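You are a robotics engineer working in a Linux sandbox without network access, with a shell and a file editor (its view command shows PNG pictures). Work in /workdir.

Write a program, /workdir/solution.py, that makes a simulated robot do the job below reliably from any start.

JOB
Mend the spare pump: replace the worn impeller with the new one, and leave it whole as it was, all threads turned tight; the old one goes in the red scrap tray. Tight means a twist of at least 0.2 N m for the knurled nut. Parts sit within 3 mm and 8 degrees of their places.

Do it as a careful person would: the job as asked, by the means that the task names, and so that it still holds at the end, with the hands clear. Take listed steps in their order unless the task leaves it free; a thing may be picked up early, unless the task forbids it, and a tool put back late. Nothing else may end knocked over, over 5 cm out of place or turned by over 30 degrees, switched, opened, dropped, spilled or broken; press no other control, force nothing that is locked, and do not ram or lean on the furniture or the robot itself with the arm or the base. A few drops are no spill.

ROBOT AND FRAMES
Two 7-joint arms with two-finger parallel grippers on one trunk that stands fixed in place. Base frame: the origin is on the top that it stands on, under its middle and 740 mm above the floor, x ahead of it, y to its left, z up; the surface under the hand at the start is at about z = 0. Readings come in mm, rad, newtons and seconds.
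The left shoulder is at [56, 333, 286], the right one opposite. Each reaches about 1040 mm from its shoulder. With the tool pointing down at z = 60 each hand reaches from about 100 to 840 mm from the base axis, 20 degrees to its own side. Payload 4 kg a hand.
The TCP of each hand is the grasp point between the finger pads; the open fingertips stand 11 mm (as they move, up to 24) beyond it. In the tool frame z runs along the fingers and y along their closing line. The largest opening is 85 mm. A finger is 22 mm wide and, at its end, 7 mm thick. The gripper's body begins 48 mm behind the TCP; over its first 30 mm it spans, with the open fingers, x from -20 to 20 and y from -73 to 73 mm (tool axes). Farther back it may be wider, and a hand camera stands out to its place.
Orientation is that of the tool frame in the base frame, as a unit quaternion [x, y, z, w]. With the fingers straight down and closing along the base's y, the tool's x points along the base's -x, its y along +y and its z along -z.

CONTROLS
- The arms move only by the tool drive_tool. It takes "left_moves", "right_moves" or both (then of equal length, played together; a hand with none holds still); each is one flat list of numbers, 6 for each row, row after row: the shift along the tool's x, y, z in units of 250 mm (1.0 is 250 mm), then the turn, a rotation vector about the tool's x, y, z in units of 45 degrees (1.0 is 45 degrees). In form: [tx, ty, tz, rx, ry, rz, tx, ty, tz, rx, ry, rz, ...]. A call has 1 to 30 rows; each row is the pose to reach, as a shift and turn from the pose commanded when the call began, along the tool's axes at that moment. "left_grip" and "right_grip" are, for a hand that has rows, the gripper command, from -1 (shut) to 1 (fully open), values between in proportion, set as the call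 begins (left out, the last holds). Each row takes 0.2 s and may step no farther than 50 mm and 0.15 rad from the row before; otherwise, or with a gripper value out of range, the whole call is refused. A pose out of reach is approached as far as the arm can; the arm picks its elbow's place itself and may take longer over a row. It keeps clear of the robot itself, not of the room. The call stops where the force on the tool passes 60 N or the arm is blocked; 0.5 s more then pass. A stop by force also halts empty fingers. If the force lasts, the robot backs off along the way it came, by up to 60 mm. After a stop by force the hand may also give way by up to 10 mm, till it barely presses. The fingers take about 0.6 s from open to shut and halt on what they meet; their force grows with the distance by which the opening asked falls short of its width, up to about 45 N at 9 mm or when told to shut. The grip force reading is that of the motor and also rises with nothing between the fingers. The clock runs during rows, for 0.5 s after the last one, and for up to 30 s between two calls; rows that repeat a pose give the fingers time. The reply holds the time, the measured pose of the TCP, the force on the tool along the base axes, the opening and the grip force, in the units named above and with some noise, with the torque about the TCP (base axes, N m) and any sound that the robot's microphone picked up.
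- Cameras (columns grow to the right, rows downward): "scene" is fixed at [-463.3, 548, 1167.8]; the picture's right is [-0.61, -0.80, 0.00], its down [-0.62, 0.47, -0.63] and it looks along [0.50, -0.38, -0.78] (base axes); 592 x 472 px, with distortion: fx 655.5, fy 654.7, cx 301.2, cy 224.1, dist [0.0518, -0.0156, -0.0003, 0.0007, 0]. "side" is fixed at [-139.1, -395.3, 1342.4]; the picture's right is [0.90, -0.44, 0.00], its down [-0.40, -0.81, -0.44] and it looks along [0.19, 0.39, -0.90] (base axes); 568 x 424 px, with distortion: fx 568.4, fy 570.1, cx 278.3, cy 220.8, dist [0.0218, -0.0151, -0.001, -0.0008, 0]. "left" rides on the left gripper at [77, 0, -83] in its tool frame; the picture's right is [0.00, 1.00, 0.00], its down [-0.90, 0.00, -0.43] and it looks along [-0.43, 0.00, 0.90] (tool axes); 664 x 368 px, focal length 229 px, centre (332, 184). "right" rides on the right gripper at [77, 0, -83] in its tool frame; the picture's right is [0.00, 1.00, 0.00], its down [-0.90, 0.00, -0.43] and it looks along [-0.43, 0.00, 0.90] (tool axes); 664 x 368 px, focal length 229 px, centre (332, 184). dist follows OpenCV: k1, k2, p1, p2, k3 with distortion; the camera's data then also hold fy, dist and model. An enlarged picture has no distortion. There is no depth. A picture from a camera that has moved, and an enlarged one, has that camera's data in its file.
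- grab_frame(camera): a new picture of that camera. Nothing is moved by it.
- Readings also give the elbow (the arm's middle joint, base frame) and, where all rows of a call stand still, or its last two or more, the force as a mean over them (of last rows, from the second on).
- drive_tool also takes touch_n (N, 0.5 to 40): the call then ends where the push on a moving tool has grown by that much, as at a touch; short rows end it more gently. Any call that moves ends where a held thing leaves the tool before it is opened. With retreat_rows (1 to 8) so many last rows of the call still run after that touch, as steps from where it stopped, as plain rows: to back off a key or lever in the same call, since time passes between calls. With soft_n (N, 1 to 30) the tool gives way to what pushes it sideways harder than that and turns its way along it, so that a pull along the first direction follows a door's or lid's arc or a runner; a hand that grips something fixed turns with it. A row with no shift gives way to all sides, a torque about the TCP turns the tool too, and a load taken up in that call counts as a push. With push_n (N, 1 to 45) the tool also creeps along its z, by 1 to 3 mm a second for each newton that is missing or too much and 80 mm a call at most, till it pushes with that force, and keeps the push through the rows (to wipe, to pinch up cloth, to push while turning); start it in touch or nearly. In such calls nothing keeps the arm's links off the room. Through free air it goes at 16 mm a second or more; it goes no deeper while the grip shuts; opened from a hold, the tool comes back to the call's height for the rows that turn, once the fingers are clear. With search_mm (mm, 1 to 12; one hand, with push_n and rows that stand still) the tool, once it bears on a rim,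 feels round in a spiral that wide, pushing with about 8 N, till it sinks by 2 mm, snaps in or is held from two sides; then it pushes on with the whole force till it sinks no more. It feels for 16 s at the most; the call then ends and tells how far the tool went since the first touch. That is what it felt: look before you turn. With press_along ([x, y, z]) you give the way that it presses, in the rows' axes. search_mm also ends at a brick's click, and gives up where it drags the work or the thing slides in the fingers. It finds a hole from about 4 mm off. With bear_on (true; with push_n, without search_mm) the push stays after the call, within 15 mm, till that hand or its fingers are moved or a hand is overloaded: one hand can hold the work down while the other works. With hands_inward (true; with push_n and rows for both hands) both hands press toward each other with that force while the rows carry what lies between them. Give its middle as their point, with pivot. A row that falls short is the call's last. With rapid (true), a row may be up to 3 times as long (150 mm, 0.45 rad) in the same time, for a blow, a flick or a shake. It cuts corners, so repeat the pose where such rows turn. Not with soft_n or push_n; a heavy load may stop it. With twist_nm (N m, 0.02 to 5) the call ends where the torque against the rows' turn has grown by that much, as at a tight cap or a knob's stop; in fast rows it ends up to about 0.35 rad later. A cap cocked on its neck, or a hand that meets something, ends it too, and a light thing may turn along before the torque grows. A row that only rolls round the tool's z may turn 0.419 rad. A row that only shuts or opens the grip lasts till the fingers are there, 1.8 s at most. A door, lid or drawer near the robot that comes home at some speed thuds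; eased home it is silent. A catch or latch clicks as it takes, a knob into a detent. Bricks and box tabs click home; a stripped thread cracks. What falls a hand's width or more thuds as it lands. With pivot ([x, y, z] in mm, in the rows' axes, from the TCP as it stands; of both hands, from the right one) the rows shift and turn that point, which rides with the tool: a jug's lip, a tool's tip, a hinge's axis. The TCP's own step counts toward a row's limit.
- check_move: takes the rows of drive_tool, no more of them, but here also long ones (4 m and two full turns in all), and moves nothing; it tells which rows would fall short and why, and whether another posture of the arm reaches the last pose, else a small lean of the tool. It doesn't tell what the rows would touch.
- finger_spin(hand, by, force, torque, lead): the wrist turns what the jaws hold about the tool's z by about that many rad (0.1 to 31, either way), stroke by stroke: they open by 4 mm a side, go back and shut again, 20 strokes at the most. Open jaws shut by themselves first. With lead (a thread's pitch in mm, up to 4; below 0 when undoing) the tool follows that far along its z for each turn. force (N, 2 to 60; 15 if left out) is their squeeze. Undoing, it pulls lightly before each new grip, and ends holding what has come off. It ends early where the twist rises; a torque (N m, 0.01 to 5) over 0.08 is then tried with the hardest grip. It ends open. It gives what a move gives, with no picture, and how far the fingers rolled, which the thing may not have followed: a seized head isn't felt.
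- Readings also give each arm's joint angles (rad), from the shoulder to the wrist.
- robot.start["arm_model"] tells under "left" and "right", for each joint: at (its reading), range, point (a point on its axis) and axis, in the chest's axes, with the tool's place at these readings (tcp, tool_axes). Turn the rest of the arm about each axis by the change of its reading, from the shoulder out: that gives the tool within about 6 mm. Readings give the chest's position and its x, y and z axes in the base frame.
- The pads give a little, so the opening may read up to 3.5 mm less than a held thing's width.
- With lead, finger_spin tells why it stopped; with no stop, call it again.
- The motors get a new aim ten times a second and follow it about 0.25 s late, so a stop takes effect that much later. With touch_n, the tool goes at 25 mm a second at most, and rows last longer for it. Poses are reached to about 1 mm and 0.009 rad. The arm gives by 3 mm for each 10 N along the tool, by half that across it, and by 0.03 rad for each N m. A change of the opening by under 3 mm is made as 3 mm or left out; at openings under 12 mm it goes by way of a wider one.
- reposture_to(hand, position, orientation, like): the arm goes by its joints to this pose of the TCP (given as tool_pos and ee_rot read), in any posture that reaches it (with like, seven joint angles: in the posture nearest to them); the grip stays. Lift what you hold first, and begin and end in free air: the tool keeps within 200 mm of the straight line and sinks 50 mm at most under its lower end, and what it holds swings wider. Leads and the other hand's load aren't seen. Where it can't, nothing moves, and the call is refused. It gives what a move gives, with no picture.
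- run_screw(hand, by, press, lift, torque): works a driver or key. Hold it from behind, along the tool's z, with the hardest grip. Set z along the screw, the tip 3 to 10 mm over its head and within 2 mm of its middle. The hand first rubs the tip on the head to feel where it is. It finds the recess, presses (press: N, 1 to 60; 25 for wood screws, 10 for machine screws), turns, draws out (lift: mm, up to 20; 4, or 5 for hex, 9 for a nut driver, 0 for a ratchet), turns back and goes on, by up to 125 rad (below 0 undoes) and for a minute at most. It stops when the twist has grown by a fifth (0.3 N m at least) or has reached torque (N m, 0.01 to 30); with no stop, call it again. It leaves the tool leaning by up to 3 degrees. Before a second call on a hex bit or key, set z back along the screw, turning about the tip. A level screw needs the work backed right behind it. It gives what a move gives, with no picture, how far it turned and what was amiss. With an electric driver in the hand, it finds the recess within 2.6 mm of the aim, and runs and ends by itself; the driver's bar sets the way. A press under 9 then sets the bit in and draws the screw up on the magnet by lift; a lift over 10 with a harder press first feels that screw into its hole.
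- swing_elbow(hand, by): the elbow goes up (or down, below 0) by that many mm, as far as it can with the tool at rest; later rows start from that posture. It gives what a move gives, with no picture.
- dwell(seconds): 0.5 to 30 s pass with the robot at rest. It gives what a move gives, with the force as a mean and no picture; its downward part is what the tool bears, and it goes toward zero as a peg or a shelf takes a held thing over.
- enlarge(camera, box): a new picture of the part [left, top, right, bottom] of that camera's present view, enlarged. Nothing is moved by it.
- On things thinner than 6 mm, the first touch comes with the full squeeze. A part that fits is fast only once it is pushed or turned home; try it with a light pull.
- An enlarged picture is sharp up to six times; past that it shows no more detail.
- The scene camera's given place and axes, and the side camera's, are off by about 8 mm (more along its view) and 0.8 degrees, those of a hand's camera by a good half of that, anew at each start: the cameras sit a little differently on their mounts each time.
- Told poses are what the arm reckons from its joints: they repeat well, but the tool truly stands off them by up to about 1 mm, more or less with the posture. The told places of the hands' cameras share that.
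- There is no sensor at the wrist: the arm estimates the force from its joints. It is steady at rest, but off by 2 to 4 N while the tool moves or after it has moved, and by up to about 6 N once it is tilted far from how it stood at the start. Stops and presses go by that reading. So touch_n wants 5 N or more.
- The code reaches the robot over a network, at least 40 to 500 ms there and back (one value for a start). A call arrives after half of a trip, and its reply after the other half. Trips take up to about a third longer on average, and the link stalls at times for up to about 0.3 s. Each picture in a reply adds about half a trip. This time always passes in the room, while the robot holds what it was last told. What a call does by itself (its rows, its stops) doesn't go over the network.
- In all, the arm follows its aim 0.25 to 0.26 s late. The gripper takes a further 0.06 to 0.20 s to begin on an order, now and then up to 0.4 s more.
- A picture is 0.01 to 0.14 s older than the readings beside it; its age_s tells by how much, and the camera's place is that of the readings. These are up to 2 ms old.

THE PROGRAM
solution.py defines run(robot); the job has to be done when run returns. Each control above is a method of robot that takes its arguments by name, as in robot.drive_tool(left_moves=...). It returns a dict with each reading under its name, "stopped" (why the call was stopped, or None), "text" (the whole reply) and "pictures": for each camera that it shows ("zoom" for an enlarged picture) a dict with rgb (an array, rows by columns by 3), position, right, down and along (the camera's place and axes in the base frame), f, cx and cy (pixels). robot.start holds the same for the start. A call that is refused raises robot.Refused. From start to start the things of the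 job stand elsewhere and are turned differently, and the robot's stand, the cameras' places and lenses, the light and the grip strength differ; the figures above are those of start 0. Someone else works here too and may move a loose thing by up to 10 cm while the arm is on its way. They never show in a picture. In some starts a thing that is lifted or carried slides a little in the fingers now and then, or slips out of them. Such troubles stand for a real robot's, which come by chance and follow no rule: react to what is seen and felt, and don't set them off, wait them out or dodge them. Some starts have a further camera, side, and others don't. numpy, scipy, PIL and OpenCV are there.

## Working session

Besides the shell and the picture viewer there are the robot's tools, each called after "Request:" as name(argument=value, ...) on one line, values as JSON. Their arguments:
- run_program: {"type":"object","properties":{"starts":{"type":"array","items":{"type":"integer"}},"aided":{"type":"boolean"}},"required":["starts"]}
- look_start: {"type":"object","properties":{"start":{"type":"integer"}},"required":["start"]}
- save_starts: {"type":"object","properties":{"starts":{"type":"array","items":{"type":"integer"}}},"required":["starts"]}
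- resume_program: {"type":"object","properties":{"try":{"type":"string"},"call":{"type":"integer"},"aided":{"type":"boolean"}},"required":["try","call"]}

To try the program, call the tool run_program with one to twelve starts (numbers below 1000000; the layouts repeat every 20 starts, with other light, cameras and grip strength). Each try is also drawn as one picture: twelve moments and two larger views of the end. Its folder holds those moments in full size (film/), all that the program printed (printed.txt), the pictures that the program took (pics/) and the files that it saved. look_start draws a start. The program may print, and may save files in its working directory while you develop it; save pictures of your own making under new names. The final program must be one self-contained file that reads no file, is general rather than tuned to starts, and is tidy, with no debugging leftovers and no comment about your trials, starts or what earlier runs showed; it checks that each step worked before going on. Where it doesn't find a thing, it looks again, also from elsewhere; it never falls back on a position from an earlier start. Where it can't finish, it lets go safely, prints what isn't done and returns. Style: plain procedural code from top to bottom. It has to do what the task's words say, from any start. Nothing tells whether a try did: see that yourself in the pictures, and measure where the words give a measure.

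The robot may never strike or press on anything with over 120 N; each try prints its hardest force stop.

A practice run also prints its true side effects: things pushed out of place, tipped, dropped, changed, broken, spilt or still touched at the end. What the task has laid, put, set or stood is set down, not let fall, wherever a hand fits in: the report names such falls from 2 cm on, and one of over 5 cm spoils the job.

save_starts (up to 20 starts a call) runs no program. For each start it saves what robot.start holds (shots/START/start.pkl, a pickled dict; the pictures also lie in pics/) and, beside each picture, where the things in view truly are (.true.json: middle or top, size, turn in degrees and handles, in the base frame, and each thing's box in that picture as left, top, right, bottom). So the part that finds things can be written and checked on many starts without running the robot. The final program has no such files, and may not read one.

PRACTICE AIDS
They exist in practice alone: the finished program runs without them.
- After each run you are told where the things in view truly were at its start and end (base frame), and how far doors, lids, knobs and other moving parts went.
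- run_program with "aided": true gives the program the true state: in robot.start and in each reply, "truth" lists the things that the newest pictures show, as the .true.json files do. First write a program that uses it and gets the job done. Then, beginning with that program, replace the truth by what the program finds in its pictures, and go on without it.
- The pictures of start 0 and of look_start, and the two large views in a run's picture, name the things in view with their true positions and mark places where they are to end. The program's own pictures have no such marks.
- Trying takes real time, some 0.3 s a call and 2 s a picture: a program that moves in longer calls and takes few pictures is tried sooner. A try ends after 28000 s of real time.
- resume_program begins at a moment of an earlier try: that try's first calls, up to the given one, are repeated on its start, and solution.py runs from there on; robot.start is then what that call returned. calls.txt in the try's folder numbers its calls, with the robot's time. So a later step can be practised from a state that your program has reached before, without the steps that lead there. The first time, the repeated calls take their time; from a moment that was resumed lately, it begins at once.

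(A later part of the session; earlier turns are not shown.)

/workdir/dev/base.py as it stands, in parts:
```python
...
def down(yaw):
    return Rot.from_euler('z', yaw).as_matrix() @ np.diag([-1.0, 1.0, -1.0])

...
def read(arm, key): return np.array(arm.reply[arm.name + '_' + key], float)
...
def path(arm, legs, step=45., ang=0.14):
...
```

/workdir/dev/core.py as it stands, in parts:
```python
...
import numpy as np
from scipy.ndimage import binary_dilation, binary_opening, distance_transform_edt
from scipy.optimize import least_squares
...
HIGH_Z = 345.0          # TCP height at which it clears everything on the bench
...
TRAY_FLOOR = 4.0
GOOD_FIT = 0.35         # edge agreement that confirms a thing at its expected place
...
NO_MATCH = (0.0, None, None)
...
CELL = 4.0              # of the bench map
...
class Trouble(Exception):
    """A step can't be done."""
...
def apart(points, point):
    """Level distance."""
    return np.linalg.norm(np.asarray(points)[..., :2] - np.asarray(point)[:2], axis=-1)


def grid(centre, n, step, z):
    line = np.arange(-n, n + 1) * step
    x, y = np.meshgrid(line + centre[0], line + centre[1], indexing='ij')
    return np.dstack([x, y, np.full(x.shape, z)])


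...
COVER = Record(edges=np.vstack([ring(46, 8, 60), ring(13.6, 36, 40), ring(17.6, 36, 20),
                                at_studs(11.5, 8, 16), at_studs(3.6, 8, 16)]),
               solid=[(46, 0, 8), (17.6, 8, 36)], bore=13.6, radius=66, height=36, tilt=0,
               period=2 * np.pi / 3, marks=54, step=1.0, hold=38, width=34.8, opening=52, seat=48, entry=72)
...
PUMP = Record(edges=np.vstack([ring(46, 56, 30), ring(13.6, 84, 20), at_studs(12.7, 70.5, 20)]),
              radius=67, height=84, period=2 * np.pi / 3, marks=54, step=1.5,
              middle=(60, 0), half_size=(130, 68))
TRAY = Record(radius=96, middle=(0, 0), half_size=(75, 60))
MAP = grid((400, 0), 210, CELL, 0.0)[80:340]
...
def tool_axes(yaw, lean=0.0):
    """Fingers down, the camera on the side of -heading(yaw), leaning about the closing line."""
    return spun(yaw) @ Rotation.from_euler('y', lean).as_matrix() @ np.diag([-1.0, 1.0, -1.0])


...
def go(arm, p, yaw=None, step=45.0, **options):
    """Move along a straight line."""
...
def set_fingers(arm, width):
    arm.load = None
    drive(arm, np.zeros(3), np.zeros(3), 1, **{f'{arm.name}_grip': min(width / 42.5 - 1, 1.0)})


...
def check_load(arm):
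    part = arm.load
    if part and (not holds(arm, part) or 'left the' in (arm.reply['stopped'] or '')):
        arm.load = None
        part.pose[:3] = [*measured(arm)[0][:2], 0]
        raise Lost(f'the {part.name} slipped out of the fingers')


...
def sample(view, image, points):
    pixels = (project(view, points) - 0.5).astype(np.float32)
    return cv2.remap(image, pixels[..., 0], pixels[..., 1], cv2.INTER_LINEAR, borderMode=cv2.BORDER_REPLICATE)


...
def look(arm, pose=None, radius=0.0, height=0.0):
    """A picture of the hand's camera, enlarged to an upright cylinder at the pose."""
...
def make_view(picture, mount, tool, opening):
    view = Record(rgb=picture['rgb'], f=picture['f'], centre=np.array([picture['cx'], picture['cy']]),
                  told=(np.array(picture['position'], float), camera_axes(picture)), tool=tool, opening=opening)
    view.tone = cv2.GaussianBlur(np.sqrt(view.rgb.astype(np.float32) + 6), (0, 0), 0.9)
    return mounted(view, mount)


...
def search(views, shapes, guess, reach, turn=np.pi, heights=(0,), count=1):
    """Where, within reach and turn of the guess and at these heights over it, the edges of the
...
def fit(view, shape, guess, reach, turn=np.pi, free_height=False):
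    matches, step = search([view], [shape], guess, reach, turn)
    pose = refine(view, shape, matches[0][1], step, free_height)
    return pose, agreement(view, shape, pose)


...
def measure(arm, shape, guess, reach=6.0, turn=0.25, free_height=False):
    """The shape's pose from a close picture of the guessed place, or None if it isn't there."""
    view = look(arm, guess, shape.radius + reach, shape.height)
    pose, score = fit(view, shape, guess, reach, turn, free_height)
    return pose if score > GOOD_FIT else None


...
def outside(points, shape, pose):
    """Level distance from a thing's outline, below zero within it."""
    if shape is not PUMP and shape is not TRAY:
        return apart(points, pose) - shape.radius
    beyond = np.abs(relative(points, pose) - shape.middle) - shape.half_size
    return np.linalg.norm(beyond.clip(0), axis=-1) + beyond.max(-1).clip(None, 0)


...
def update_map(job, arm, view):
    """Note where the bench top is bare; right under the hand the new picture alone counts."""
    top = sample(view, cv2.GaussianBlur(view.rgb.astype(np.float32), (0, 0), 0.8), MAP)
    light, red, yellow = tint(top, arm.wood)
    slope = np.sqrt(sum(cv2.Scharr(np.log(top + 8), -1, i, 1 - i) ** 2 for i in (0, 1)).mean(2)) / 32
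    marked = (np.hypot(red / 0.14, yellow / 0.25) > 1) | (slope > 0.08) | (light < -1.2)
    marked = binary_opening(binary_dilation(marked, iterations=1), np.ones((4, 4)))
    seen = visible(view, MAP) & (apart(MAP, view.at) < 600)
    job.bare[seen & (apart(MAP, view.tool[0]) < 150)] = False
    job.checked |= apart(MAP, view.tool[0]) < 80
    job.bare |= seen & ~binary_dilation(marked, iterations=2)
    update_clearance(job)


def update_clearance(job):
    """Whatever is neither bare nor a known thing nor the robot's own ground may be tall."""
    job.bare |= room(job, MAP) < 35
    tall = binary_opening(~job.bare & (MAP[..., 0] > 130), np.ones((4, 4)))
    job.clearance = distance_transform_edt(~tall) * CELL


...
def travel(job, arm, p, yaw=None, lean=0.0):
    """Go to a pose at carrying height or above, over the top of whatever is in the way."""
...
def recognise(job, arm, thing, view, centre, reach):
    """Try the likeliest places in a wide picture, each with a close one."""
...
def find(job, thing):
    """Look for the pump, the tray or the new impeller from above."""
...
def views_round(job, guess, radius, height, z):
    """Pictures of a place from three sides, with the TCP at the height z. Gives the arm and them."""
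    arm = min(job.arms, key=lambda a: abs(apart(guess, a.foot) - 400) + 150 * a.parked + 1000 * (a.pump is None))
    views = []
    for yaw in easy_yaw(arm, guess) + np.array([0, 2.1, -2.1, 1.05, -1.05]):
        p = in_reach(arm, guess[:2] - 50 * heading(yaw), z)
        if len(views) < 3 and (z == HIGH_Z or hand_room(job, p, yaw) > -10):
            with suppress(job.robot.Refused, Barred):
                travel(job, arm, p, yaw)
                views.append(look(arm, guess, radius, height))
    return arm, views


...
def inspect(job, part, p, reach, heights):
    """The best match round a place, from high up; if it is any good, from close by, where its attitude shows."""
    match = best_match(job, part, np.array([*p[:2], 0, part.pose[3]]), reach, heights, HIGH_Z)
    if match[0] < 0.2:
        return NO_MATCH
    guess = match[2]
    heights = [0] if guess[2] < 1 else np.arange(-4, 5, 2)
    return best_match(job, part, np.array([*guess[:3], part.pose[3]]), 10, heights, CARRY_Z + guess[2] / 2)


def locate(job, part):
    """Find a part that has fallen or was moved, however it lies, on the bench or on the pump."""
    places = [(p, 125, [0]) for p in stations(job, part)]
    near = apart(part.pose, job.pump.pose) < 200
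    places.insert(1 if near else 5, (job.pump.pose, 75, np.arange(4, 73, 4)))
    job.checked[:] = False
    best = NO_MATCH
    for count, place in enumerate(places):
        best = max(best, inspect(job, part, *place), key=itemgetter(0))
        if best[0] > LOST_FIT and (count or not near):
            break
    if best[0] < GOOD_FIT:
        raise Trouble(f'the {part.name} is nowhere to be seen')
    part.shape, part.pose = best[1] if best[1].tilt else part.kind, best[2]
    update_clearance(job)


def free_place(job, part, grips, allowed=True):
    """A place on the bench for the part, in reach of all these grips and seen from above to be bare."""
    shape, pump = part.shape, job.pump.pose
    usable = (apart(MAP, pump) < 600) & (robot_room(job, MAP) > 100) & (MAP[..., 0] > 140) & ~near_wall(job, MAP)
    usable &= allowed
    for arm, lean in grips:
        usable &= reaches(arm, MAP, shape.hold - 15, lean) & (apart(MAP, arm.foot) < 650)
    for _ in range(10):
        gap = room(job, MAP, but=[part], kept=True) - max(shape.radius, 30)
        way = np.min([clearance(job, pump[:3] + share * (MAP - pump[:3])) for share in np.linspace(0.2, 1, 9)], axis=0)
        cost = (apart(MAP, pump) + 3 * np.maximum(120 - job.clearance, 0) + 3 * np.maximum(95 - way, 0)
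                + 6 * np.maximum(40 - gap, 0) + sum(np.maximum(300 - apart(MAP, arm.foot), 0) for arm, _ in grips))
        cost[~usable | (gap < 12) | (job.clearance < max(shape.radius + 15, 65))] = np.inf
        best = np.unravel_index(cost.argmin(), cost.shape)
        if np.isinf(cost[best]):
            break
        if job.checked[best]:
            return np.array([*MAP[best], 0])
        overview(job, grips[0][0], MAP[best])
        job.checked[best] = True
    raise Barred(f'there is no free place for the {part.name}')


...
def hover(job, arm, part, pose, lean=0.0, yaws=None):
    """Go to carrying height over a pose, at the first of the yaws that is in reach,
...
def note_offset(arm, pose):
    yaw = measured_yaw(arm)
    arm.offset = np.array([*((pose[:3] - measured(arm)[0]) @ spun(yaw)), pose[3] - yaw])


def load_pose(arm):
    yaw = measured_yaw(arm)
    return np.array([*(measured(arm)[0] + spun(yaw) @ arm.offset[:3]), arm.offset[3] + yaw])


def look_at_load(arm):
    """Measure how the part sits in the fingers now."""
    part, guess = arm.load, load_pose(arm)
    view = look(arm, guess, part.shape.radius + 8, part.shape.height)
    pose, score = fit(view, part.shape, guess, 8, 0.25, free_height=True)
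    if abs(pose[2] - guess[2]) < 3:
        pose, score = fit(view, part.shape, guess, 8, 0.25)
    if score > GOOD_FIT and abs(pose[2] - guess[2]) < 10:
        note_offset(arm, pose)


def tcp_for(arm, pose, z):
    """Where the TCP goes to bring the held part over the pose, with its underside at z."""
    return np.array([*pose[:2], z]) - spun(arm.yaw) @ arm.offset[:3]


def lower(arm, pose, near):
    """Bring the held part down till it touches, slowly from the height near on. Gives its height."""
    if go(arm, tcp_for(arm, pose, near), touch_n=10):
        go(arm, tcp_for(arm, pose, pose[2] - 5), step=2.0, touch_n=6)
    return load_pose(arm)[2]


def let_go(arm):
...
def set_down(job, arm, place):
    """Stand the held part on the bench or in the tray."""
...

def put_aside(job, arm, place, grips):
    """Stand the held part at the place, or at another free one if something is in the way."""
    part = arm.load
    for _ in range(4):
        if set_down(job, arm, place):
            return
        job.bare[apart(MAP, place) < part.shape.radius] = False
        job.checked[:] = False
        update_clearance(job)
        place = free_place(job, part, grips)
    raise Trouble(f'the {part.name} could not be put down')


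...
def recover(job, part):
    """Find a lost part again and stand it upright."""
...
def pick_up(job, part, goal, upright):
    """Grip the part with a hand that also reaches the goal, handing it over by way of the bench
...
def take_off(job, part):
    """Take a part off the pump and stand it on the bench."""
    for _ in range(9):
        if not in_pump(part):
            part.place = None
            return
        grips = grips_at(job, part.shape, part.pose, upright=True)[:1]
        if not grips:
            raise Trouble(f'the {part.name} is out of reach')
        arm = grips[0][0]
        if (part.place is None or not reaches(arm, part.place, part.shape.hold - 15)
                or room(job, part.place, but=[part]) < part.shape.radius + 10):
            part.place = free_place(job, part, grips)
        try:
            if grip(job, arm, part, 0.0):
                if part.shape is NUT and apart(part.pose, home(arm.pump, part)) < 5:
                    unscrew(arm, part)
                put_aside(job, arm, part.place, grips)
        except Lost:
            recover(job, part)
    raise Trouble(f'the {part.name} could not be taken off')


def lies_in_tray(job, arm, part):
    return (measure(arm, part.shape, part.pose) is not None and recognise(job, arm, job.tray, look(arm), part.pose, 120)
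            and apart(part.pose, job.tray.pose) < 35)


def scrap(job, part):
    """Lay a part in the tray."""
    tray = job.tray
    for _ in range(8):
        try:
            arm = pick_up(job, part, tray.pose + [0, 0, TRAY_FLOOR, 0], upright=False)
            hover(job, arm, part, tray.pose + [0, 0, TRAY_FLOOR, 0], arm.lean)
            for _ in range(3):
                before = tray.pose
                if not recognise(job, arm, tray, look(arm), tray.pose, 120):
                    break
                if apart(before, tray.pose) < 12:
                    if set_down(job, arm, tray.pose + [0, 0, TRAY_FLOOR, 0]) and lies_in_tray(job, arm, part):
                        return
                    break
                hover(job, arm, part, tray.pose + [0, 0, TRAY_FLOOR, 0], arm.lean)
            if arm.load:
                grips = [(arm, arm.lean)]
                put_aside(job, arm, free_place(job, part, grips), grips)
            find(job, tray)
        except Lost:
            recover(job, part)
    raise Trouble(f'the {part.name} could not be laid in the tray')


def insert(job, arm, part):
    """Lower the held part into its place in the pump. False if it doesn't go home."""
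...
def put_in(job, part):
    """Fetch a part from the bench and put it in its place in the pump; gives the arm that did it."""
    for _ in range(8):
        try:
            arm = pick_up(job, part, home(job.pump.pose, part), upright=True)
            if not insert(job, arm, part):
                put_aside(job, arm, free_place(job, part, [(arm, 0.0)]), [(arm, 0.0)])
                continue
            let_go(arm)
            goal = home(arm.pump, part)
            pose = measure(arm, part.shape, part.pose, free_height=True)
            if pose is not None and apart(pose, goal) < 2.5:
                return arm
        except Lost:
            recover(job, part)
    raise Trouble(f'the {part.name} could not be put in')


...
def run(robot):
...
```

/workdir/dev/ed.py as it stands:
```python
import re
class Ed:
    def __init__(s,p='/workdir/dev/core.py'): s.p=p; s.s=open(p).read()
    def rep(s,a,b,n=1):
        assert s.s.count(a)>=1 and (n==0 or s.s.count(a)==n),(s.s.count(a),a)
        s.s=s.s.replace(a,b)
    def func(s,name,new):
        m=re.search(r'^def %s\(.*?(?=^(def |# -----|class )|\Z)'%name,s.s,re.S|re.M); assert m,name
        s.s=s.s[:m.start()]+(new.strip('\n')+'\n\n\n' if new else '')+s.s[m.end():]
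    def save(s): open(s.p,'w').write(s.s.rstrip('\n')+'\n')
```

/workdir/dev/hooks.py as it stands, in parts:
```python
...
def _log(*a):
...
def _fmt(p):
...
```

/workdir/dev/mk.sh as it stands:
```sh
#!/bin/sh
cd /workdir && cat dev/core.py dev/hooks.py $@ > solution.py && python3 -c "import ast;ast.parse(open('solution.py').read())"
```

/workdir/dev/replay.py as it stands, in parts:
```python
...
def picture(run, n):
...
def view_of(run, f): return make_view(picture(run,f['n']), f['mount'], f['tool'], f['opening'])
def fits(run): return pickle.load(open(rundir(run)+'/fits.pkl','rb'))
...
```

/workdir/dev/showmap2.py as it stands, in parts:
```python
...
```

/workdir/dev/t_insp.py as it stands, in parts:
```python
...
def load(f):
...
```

```bash
cd /workdir && dev/L 026_start54 220 227 230 'check\|> look_at\|< free\|< grip'; dev/L 026_start54 226 400 130 | grep inspect | cut -d' ' -f1,6- | head -24;  echo; dev/L 026_start62 140 147 230
```

```text
 220 477.4 . l drive [ 0.0 0.0 -0.0 286.5] -> [157.6 50.3 89.4] y-33.8 F [ 0.4 3.0 -0.5] T-0.34 w38.4 
 221 478.5 . l - {'left_grip': -1.0} -> [157.3 49.4 89.6] y-33.8 F [1.3 0.5 0.0] T0.00 w25.9 
 222 482.9 . l drive [ 0.0 0.0 -0.8 -286.5] -> [156.6 48.9 90.9] y-106.9 F [-3.0 0.7 1.8] T-0.20 w25.9 
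 223 484.2 . l drive [ 0.0 -0.0 -4.0 -0.0] -> [156.8 49.0 94.8] y-107.1 F [-2.4 1.5 -2.2] T-0.15 w25.9 
 224 485.1 . l drive [ 0.0 -0.0 -43.4 -0.0] -> [157.1 49.8 138.2] y-107.2 F [-0.3 0.1 -0.6] T-0.06 w25.9 
 225 487.9 . l drive [ 0.0 0.0 -0.0 143.2] -> [157.5 49.9 138.6] y109.5 F [ 0.4 0.8 -0.3] T0.00 w25.9 
 225 487.9 > set_down left [284.0 -60.0 0.0 0.0]
 226 490.2 . l repos -> [205.9 1.1 130.4] y104.0 F [0.5 2.0 0.1] T0.03 w0.0 stopped (left hand): the held thing left the tool
 226 490.2 ! set_down Lost('the knurled nut slipped out of the fingers')
 226 490.2 > recover knurled nut
 227 491.5 . l - {'left_grip': -0.11} -> [205.5 1.3 130.7] y104.0 F [-0.3 0.7 0.6] T-0.09 w38.1 
 227 491.5 > locate knurled nut
 nut [205.9 1.1] 1 -> 0.35 0.7 [259.6 -1.1 0.0 83.0] true [237.0 3.0 56.0 0.0] 0 6s
 nut [259.6 -1.1] 1 -> 0.17 0.7 [267.8 3.8 0.0 140.4] true [237.0 3.0 56.0 0.0] 0 2s
 nut [211.2 50.4] 18 -> 0.41 0.0 [257.4 -2.2 12.0 -0.0] true [237.0 3.0 56.0 0.0] 0 30s
 nut [257.4 -2.2] 5 -> 0.24 1.6 [257.3 5.6 16.0 -172.4] true [237.0 3.0 56.0 0.0] 0 5s
 nut [311.2 50.5] 1 -> 0.30 0.7 [243.3 4.4 0.0 -61.6] true [237.0 3.0 56.0 0.0] 0 6s
 nut [243.3 4.4] 1 -> 0.11 1.6 [254.2 -3.9 0.0 -99.7] true [237.0 3.0 56.0 0.0] 0 2s
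 nut [91.2 50.2] 1 -> 0.17 1.6 [174.7 -16.2 0.0 140.6] true [237.0 3.0 56.0 0.0] 0 6s
 nut [ 311.5 -189.5] 1 -> 0.32 1.6 [245.8 -164.6 0.0 -93.4] true [237.0 3.0 56.0 0.0] 0 6s
 nut [ 245.8 -164.6] 1 -> 0.06 1.6 [234.9 -162.9 0.0 91.0] true [237.0 3.0 56.0 0.0] 0 2s
 nut [ 91.5 -189.8] 1 -> 0.38 1.6 [193.3 -165.9 -0.0 -90.9] true [237.0 3.0 56.0 0.0] 0 4s
 nut [ 193.3 -165.9] 1 -> 0.06 1.6 [182.3 -166.6 0.0 -84.7] true [237.0 3.0 56.0 0.0] 0 2s
 nut [310.8 290.5] 1 -> 0.29 1.6 [273.8 233.7 0.0 -155.5] true [319.0 164.0 0.0 126.0] 0 6s
 nut [273.8 233.7] 1 -> 0.26 0.0 [279.4 228.6 0.0 0.0] true [319.0 164.0 0.0 126.0] 0 2s
 nut [511.2 50.8] 1 -> 0.32 1.6 [420.9 21.3 0.0 -13.9] true [319.0 164.0 0.0 126.0] 0 6s
 nut [420.9 21.3] 1 -> 0.00 None None true None None 0s
 nut [ 90.8 290.2] 1 -> 0.17 1.6 [97.6 294.2 0.0 129.3] true [319.0 164.0 0.0 126.0] 0 5s
 nut [ 511.5 -189.2] 1 -> 0.18 1.6 [462.7 -146.8 0.0 -1.6] true [237.0 3.0 56.0 0.0] 0 6s
 nut [510.8 290.8] 1 -> 0.29 1.6 [443.3 172.1 -0.0 171.0] true [319.0 164.0 0.0 126.0] 0 4s
 nut [443.3 172.1] 1 -> 0.00 None None true None None 0s
 nut [ 311.8 -429.5] 1 -> -0.11 1.6 [187.1 -304.6 0.0 -94.9] true [237.0 3.0 56.0 0.0] 0 6s
 nut [ 91.8 -429.8] 1 -> 0.19 1.6 [54.5 -390.1 0.0 61.6] true [237.0 3.0 56.0 0.0] 0 6s
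 nut [ 511.8 -429.2] 1 -> 0.52 1.6 [535.2 -436.2 -0.0 -137.0] true [536.0 -435.0 -3.0 43.0] 90 6s
 nut [ 535.2 -436.2] 1 -> 0.00 None None true None None 0s
 nut [310.5 530.5] 1 -> -0.04 1.6 [206.8 654.7 0.0 -178.3] true [319.0 164.0 0.0 126.0] 0 6s

 140 341.6 . l drive [-0.8 0.4 3.8 -0.7] {'touch_n': 10} -> [ 286.3 -153.1 88.9] y-28.2 F [0.3 1.1 0.0] T-0.06 w38.3 
 141 342.9 . l - {'left_grip': -1.0} -> [ 286.2 -153.3 89.0] y-28.2 F [-0.3 0.6 0.3] T0.00 w25.1 
 142 347.6 . l drive [ 0.0 0.0 -0.8 -286.5] -> [ 286.7 -152.8 90.2] y-101.3 F [3.5 3.4 0.6] T0.03 w25.1 
 143 348.8 . l drive [ 0.0 0.0 -4.0 -0.0] -> [ 286.2 -153.4 94.9] y-101.6 F [1.1 1.3 1.3] T-0.03 w25.1 
 144 349.9 . l drive [ 0.0 0.0 -44.2 0.0] -> [ 286.3 -153.2 139.1] y-101.7 F [ 0.5 0.0 -0.7] T-0.04 w25.1 
 145 352.4 . l drive [ 0.0 0.0 -0.0 143.2] -> [ 287.0 -153.7 138.5] y115.5 F [ 0.8 0.4 -2.0] T0.04 w25.1 
 145 352.4 > set_down left [144.0 -80.0 0.0 0.0]
 146 354.9 . l repos -> [158.3 -89.7 131.7] y102.0 F [1.0 1.5 0.0] T0.13 w0.0 stopped (left hand): the held thing left the tool
 146 354.9 ! set_down Lost('the knurled nut slipped out of the fingers')
 146 354.9 > recover knurled nut
 147 356.1 . l - {'left_grip': -0.11} -> [158.7 -89.8 131.8] y102.0 F [ 0.7 1.5 -0.2] T0.11 w38.1 
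 147 356.1 > locate knurled nut
```

```bash
cd /workdir && dev/L 026_start69 322 400 150 'check\|> look_at\|< free\|< grip\|fit \|offset\| - {\|> see\|> recog\|< recog\|lower\|drive' | head -50; cd dev; python3 replay.py 026_start47:305 026_start69:350,355
```

```text
 327 688.5 < set_down True
 327 688.5 > scrap worn impeller
 327 688.5 > pick_up worn impeller [498.0 -376.0 4.0 45.8]
 327 688.5 > grip right worn impeller 0.0
 328 690.4 . r repos -> [ 326.1 -169.1 137.9] y-148.8 F [-1.1 -1.2 1.8] T-0.08 w41.8 
 335 698.3 < pick_up right
 337 701.4 . r repos -> [ 410.4 -273.2 138.2] y-170.8 F [-1.1 -1.5 0.5] T0.16 w15.5 
 338 703.0 . r repos -> [ 497.9 -376.4 137.7] y174.0 F [-0.4 -1.3 -0.9] T-0.10 w15.5 
 340 703.0 < see_tray [518.0 -360.0 0.0 131.8]
 341 704.8 . r repos -> [ 517.7 -360.3 137.9] y176.3 F [-0.2 -0.6 -1.6] T-0.06 w15.5 
 343 704.8 < see_tray [506.0 -376.0 0.0 45.8]
 344 706.5 . r repos -> [ 506.5 -375.8 138.6] y174.0 F [ 0.5 0.7 -0.7] T0.01 w15.5 
 346 706.5 < see_tray [518.0 -360.0 0.0 131.8]
 347 708.4 . r repos -> [ 517.7 -359.8 137.8] y176.3 F [-1.5 1.1 -0.8] T-0.07 w15.5 
 348 708.4 > free_place worn impeller 
 349 711.1 . r repos -> [ 419.8 -447.7 345.2] y161.9 F [-1.3 -0.4 0.2] T-0.14 w15.5 
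 351 714.1 . r repos -> [ 365.5 -237.9 344.7] y-163.6 F [-0.6 -1.2 -0.3] T-0.06 w15.5 
 352 717.0 . r repos -> [311.8 -27.9 344.8] y-129.9 F [ 1.2 -0.2 1.0] T-0.20 w15.5 
 353 717.0 > set_down right [312.0 -28.0 0.0 0.0]
 354 722.3 . r repos -> [312.1 -28.3 345.1] y152.9 F [ 1.5 0.1 -0.4] T-0.01 w15.5 
 355 725.1 . r repos -> [311.7 -27.7 138.0] y152.9 F [-0.1 0.0 1.1] T0.00 w15.5 
 361 734.8 < set_down True
 361 734.8 > find scrap tray
 362 737.7 . r repos -> [ 415.2 -194.0 241.7] y162.3 F [-2.2 -0.9 0.3] T-0.03 w31.7 
 363 740.5 . r repos -> [ 517.6 -360.2 344.7] y176.0 F [-1.3 -1.3 0.5] T-0.19 w31.7 
 365 740.5 < see_tray [498.0 -376.0 0.0 45.8]
 365 740.5 > pick_up worn impeller [498.0 -376.0 4.0 45.8]
 365 740.5 > grip right worn impeller 0.0
 366 744.3 . r repos -> [ 415.2 -193.5 241.8] y162.3 F [-1.1 -1.0 1.5] T0.11 w31.7 
 367 747.1 . r repos -> [312.1 -27.9 138.0] y153.1 F [0.0 0.8 1.6] T0.16 w31.7 
 374 756.2 < pick_up right
 376 760.5 . r repos -> [ 405.4 -201.9 137.6] y161.4 F [-0.4 -1.3 -1.1] T0.08 w15.5 
 377 763.4 . r repos -> [ 498.0 -376.1 137.7] y174.0 F [-0.8 1.3 -0.6] T-0.02 w15.5 
 379 763.4 < see_tray [518.0 -360.0 0.0 131.8]
 380 765.3 . r repos -> [ 518.4 -360.1 138.2] y176.1 F [ 0.0 -0.4 0.1] T-0.02 w15.5 
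 382 765.3 < see_tray [506.0 -376.0 0.0 45.8]
 383 767.0 . r repos -> [ 505.9 -375.8 138.3] y174.3 F [ 0.3 0.4 -0.2] T-0.20 w15.5 
 385 767.0 < see_tray [518.0 -360.0 0.0 131.8]
 386 768.7 . r repos -> [ 518.3 -359.3 137.9] y176.2 F [-2.1 -1.6 -0.8] T-0.17 w15.5 
 387 768.7 > free_place worn impeller 
 387 768.7 > set_down right [312.0 -28.0 0.0 0.0]
 388 771.9 . r repos -> [ 415.2 -193.6 138.0] y162.4 F [-0.5 0.5 -0.2] T-0.08 w15.5 
 389 774.8 . r repos -> [311.6 -28.2 137.5] y153.1 F [-0.7 -1.9 -0.5] T-0.18 w15.5 
 395 784.9 < set_down True
 395 784.9 > find scrap tray
 396 787.7 . r repos -> [ 415.1 -194.6 241.5] y161.9 F [-0.2 1.5 1.1] T-0.02 w31.7 
 397 790.6 . r repos -> [ 517.8 -360.5 344.5] y176.1 F [-0.6 -0.9 2.8] T-0.15 w31.7 
 399 790.6 < see_tray [498.0 -376.0 0.0 45.8]
 399 790.6 > pick_up worn impeller [498.0 -376.0 4.0 45.8]
 399 790.6 > grip right worn impeller 0.0
```

View /workdir/view/s.png

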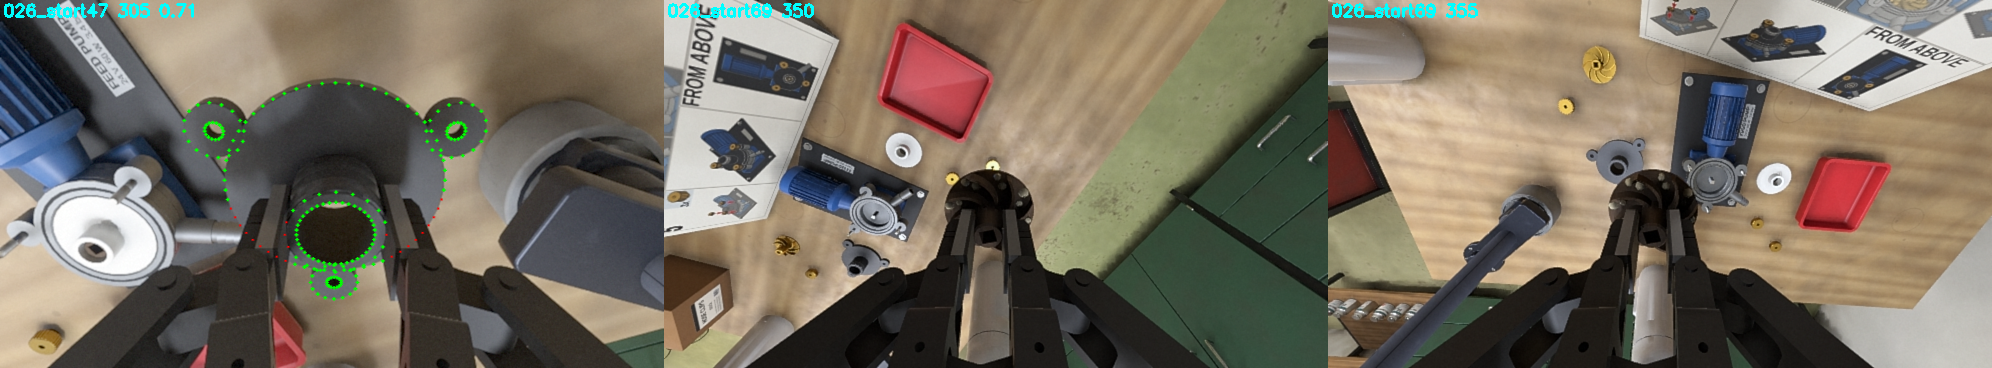

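```bash
cd /workdir/dev && python3 - <<'E'
from replay import *
st=pickle.load(open(glob.glob('/workdir/runs/026_start47/state_*locate*')[0],'rb'))
F=fits('026_start47'); f=[f for f in F if f['n']==305][0]
ims=[]
for n,hand in ((313,0),(317,0),(327,0)):
    pic=picture('026_start47',n); v=make_view(pic,st['arms'][0]['mount'],f['tool'],34)
    P=grid((200,30),220,1.0,3.0); top=sample(v,v.rgb,P).copy()
    def px(p): return (int(round(p[1]-P[0,0,1])),int(round(p[0]-P[0,0,0])))
    o=outside(P,PUMP,st['poses'][0]); top[np.abs(o)<0.7]=(0,255,0)
    top[np.abs(apart(P,(168,12))-66)<0.6]=(255,0,0); top[np.abs(apart(P,(0,0))-55)<0.6]=(255,255,0)
    ims.append(top[::-1,::-1])
cv2.imwrite('/workdir/view/s.png',np.hstack(ims)[...,::-1])
print(st['poses'][0])
E
```

```text
[289.8 136.5   0.   -0.8]
```

View /workdir/view/s.png

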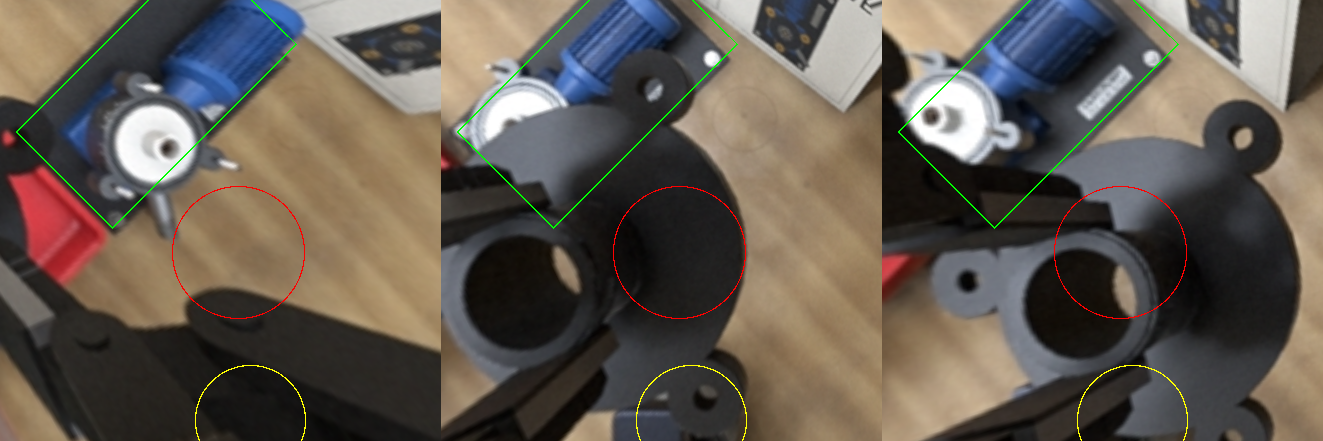

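```bash
cd /workdir/dev && python3 - <<'E'
from replay import *
st=pickle.load(open(glob.glob('/workdir/runs/026_start47/state_*locate*')[0],'rb'))
import re
L=[l for l in open('/workdir/runs/026_start47/log.txt')]
for n in (313,317,327):
    l=[x for x in L if x.split()[0]==str(n-1) and 'repos' in x][0]
    p=np.array(re.search(r'-> \[(.*?)\]',l).group(1).split(),float); yaw=np.radians(float(re.search(r' y(-?[\d.]+)',l).group(1)))
    pic=picture('026_start47',n); v=make_view(pic,st['arms'][0]['mount'],(p,tool_axes(yaw)),34)
    g=np.array([p[0],p[1],p[2]-38,yaw+np.pi])
    for dz in (0,-6):
        q,s=fit(v,COVER,g+[0,0,dz,0],8,.25,True); print(n,dz,q-g,round(s,2))
E
grep -h "offset" ../runs/026_*/log.txt | awk '{print $6}' | sort -n | uniq -c | awk '{printf "%s:%s ",$2,$1}'
```

```text
313 0 [ 6.8  0.5  0.8 -0.2] 0.28
313 -6 [ 0.5  1.8 -9.2 -0.3] 0.63
317 0 [ 4.1 -7.7  0.2 -0.2] 0.36
317 -6 [ 1.   1.  -8.9 -0.3] 0.66
327 0 [-2.4 -4.6 -1.8 -0.2] 0.34
327 -6 [ 3.6 -2.6 -8.8 -0.2] 0.47
-45.3:1 -39.0:1 -38.4:5 -38.3:6 -38.2:3 -38.1:7 -38.0:12 -37.9:3 -37.8:3 -37.7:7 -37.6:3 -37.5:4 -37.4:2 -37.3:2 -37.2:3 -37.1:1 -37.0:2 -36.9:1 -29.8:1 -29.4:2 -29.3:6 -29.2:2 -29.1:4 -29.0:3 -28.9:4 -28.8:4 -28.6:2 -28.4:2 -27.5:2 -27.4:4 -27.3:10 -27.2:4 -27.1:8 -27.0:35 -26.9:10 -26.8:8 -26.7:4 -26.6:6 -26.3:2 
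```

```bash
cd /workdir/dev && python3 showmap2.py 026_start54 026_start56 026_start44 && cat > t_slide.py <<'E'
from replay import *
from multiprocessing import Pool
def one(run):
    out=[]
    for f in fits(run):
        if f['held'] and f['free']:
            v=view_of(run,f); sh=getattr(core,f['shape'])
            r=[fit(v,sh,f['guess']-[0,0,s,0],8,.25,True) for s in (0,5,10)]
            out.append((f['shape'],run[-2:],f['n'],[round(float(s),2) for _,s in r],[round(float(p[2]-f['guess'][2]),1) for p,_ in r],f['truth'] and round(float(f['truth'][0][2]-f['guess'][2]),1)))
    return out
if __name__=='__main__':
    R=sum(Pool(2).map(one,sorted(glob.glob('/workdir/runs/026_*'))),[])
    print(len(R))
    for r in R:
        k=int(np.argmax(r[3]))
        if (k and r[3][k]>r[3][0]+0.02 and abs(r[4][k])>2.5) or abs(r[5] or 0)>2.5: print(*r)
E
time python3 t_slide.py
```

```text
189
NUT 46 506 [0.7, 0.56, 0.74] [0.9, -5.5, -9.2] -0.1
NUT 46 508 [0.69, 0.69, 0.76] [1.4, 1.4, -8.9] 0.5
NUT 50 261 [0.71, 0.7, 0.76] [0.6, 0.6, -10.5] -0.8
NUT 62 244 [0.68, 0.75, 0.29] [2.5, -7.5, -9.2] 0.7
IMPELLER 69 458 [0.78, 0.8, 0.8] [-7.8, -8.2, -8.2] -9.3
real	0m12.660s
user	0m23.569s
sys	0m0.207s
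```

View /workdir/view/s.png

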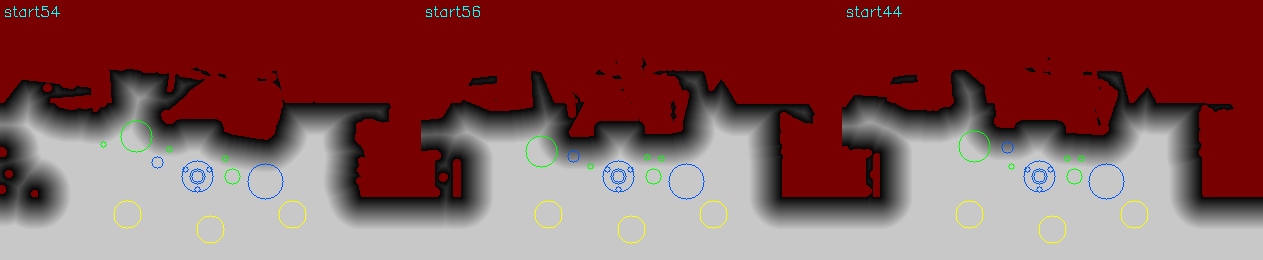

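```bash
cd /workdir/dev && cat > /tmp/e.py <<'E'
import sys; sys.path.insert(0,'/workdir/dev')
from ed import Ed
e=Ed()
e.rep("import binary_dilation, binary_opening, distance_transform_edt","import binary_dilation, binary_opening, distance_transform_edt, label")
e.func('look_at_load','''def look_at_load(arm):
    """Measure how the part sits in the fingers now; it may have slid down."""
    part, guess = arm.load, load_pose(arm)
    view = look(arm, guess, part.shape.radius + 8, part.shape.height)
    pose, score = fit(view, part.shape, guess, 8, 0.25, free_height=True)
    for slide in (5, 10):
        slid = fit(view, part.shape, guess - [0, 0, slide, 0], 8, 0.25, free_height=True)
        pose, score = slid if slid[1] > score + 0.15 else (pose, score)
    if abs(pose[2] - guess[2]) < 3:
        pose, score = fit(view, part.shape, guess, 8, 0.25)
    if score > GOOD_FIT and abs(pose[2] - guess[2]) < 15:
        note_offset(arm, pose)
''')
e.rep("""        go(arm, tcp_for(arm, pose, pose[2] - 5), step=2.0, touch_n=6)
    return load_pose(arm)[2]""","""        go(arm, tcp_for(arm, pose, pose[2] - 5), step=2.0, touch_n=6)
    if load_pose(arm)[2] > pose[2] + 2.5:
        look_at_load(arm)
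    return load_pose(arm)[2]""")
e.rep("""    \"\"\"A place on the bench for the part, in reach of all these grips and seen from above to be bare.\"\"\"""",
"""    \"\"\"A place on the bench for the part, in reach of all these grips and, unless a held part
    blocks the view, seen from right above to be bare.\"\"\"""")
e.rep("        if job.checked[best]:\n","        if job.checked[best] or any(arm.load for arm in job.arms):\n")
e.rep("        job.checked[:] = False\n        update_clearance(job)\n        place","        update_clearance(job)\n        place")
e.rep("""                travel(job, arm, p, yaw)
                views.append(look(arm, guess, radius, height))""","""                (overview if z == HIGH_Z else travel)(job, arm, p, yaw)
                views.append(look(arm, guess, radius, height))""")
e.rep("""    guess = match[2]
    heights =""","""    guess, patches = match[2], label(job.clearance == 0)[0]
    small = np.bincount(patches.ravel())[patches] * CELL ** 2 < 160 ** 2
    job.bare |= small & (apart(MAP, guess) < 200)  # the part itself and other low things
    update_clearance(job)
    heights =""")
e.rep("    job.checked[:] = False\n    best = NO_MATCH","    best = NO_MATCH")
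e.rep("part.kind, best[2]\n    update_clearance(job)","part.kind, best[2]\n    job.checked[:] = False\n    update_clearance(job)")
e.func('lies_in_tray','''def lay_in_tray(job, arm):
    """Carry the held part over the tray, following that if it has been moved, and set it down there."""
    tray, floor = job.tray, np.array([0, 0, TRAY_FLOOR, 0])
    for _ in range(3):
        before = tray.pose
        hover(job, arm, arm.load, before + floor, arm.lean)
        if not recognise(job, arm, tray, look(arm), before, 120):
            return False
        if apart(before, tray.pose) < 30:
            return set_down(job, arm, (before + tray.pose) / 2 + floor)
    return False
''')
e.func('scrap','''def scrap(job, part):
    """Lay a part in the tray."""
    for _ in range(8):
        try:
            arm = pick_up(job, part, job.tray.pose + [0, 0, TRAY_FLOOR, 0], upright=False)
            laid = lay_in_tray(job, arm) and measure(arm, part.shape, part.pose) is not None
            if arm.load:
                put_aside(job, arm)
            find(job, job.tray)
            if laid and outside(part.pose, TRAY, job.tray.pose) < 8 - part.shape.radius:
                return
        except Lost:
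            recover(job, part)
    raise Trouble(f'the {part.name} could not be laid in the tray')
''')
e.func('put_aside','''def put_aside(job, arm, place=None, grips=None):
    """Stand the held part at the place, or else at a free one that these grips reach."""
    part = arm.load
    for _ in range(4):
        if place is None:
            place = free_place(job, part, grips or [(arm, arm.lean)])
        if set_down(job, arm, place):
            return
        job.bare[apart(MAP, place) < part.shape.radius] = False
        update_clearance(job)
        place = None
    raise Trouble(f'the {part.name} could not be put down')
''')
e.rep("put_aside(job, arm, free_place(job, part, [(arm, 0.0)]), [(arm, 0.0)])","put_aside(job, arm)")
e.rep("""                grips = [(arm, arm.lean)]
                put_aside(job, arm, free_place(job, arm.load, grips), grips)
""","""                put_aside(job, arm)
""")
e.rep("put_aside(job, arm, part.place, grips)","put_aside(job, arm, part.place)")
e.save()
E
python3 /tmp/e.py; sed -i 's/lies_in_tray/lay_in_tray/' hooks.py; grep -n "put_aside" core.py; cat x_rec.py | head -30
```

```text
1003:def put_aside(job, arm, place=None, grips=None):
1081:            put_aside(job, arm, place, [here[0], there[0]])
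1106:                put_aside(job, arm, part.place)
1132:                put_aside(job, arm)
1174:                put_aside(job, arm)
1305:                put_aside(job, arm)
def make_job(robot): return _load('/workdir/runs/018_start53/state_0219_take_off.pkl', robot)
def mend(job, to_do):
    part = job.nuts[2]; part.pose = np.array([*job.arms[0].p[:2], 0, 0]); part.place = None
    recover(job, part)
```

```bash
cd /workdir/dev && cat > x_drop.py <<'E'
_hop, _grip = hop, grip
_X = Record(rng=None, k=-1, plan=None, due=False)
def grip(job, arm, part, lean):
    r = _grip(job, arm, part, lean)
    if _X.rng is None:
        _X.rng = np.random.default_rng(int(abs(arm.robot.start['left_tool_pos'][0] * 10 + arm.robot.start['right_tool_pos'][1] * 1000)))
        _X.plan = {int(_X.rng.integers(0, 3)), int(_X.rng.integers(4, 8)), int(_X.rng.integers(8, 12)), int(_X.rng.integers(12, 15))}
    if r and not part.shape.tilt:
        _X.k += 1; _X.due = _X.k in _X.plan
    return r
def hop(arm, p, yaw, lean=0.0):
    if arm.load and _X.due:
        _X.due = False
        d = (np.array(p[:3]) - arm.p) * _X.rng.uniform(0.15, 0.95)
        v = d / np.linalg.norm(d) * min(60, np.linalg.norm(d))
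        go(arm, arm.p + d - v)
        part, arm.load = arm.load, None
        go(arm, arm.p + v, step=20, **{arm.name + '_grip': part.shape.opening / 42.5 - 1})
        _log('DROP', part.name, _fmt(arm.p))
        set_fingers(arm, 0); arm.load = part; check_load(arm)
    _hop(arm, p, yaw, lean)
E
./mk.sh dev/x_drop.py; cat > drops.py <<'E'
import sys,glob,re
for d in sorted(glob.glob('/workdir/runs/'+sys.argv[1])):
    print(d.split('/')[-1],open(d+'/printed.txt').read().split('\n')[0][:70]); cur=None
    for l in open(d+'/log.txt'):
        t=l.split()
        if len(t)<3 or not t[0].isdigit(): continue
        b=' '.join(t[2:])
        if b.startswith('> recover'):
            if cur: print('  ',*cur)
            cur=[t[0],t[-1]]; last=None
        elif cur and b.startswith('inspect'):
            m=re.search(r'\] (\d+) -> (\S+) (\S+) (\[.*?\]|None) true (\[.*?\]|None) (\S+)',b)
            if float(m.group(2))>0.42 and m.group(4)!='None':
                p=[round(float(x)) for x in m.group(4)[1:-1].split()]; q=m.group(5)!='None' and [float(x) for x in m.group(5)[1:-1].split()]
                ok=q and abs(p[0]-q[0])+abs(p[1]-q[1])<16
                last='%s@%d,%d,%d:%s/%s'%(m.group(2)[1:],*p[:3],round(float(m.group(3))*57.3),m.group(6) if ok else 'X')
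        elif cur and (b.startswith('> turn_up') or b.startswith('> grip')) and last: cur.append(last); last=None
        elif cur and b.startswith('! recover'): cur.append('FAIL '+str(last))
        elif cur and b.startswith('< grip False'): cur.append('miss')
    if cur: print('  ',*cur)
E
python3 drops.py '026_start[56][02]'
```

```text
026_start50 The pump is mended.
   481 nut .76@291,-129,0:0/0
026_start62 The pump is mended.
   146 nut .76@160,-92,0:0/0
```

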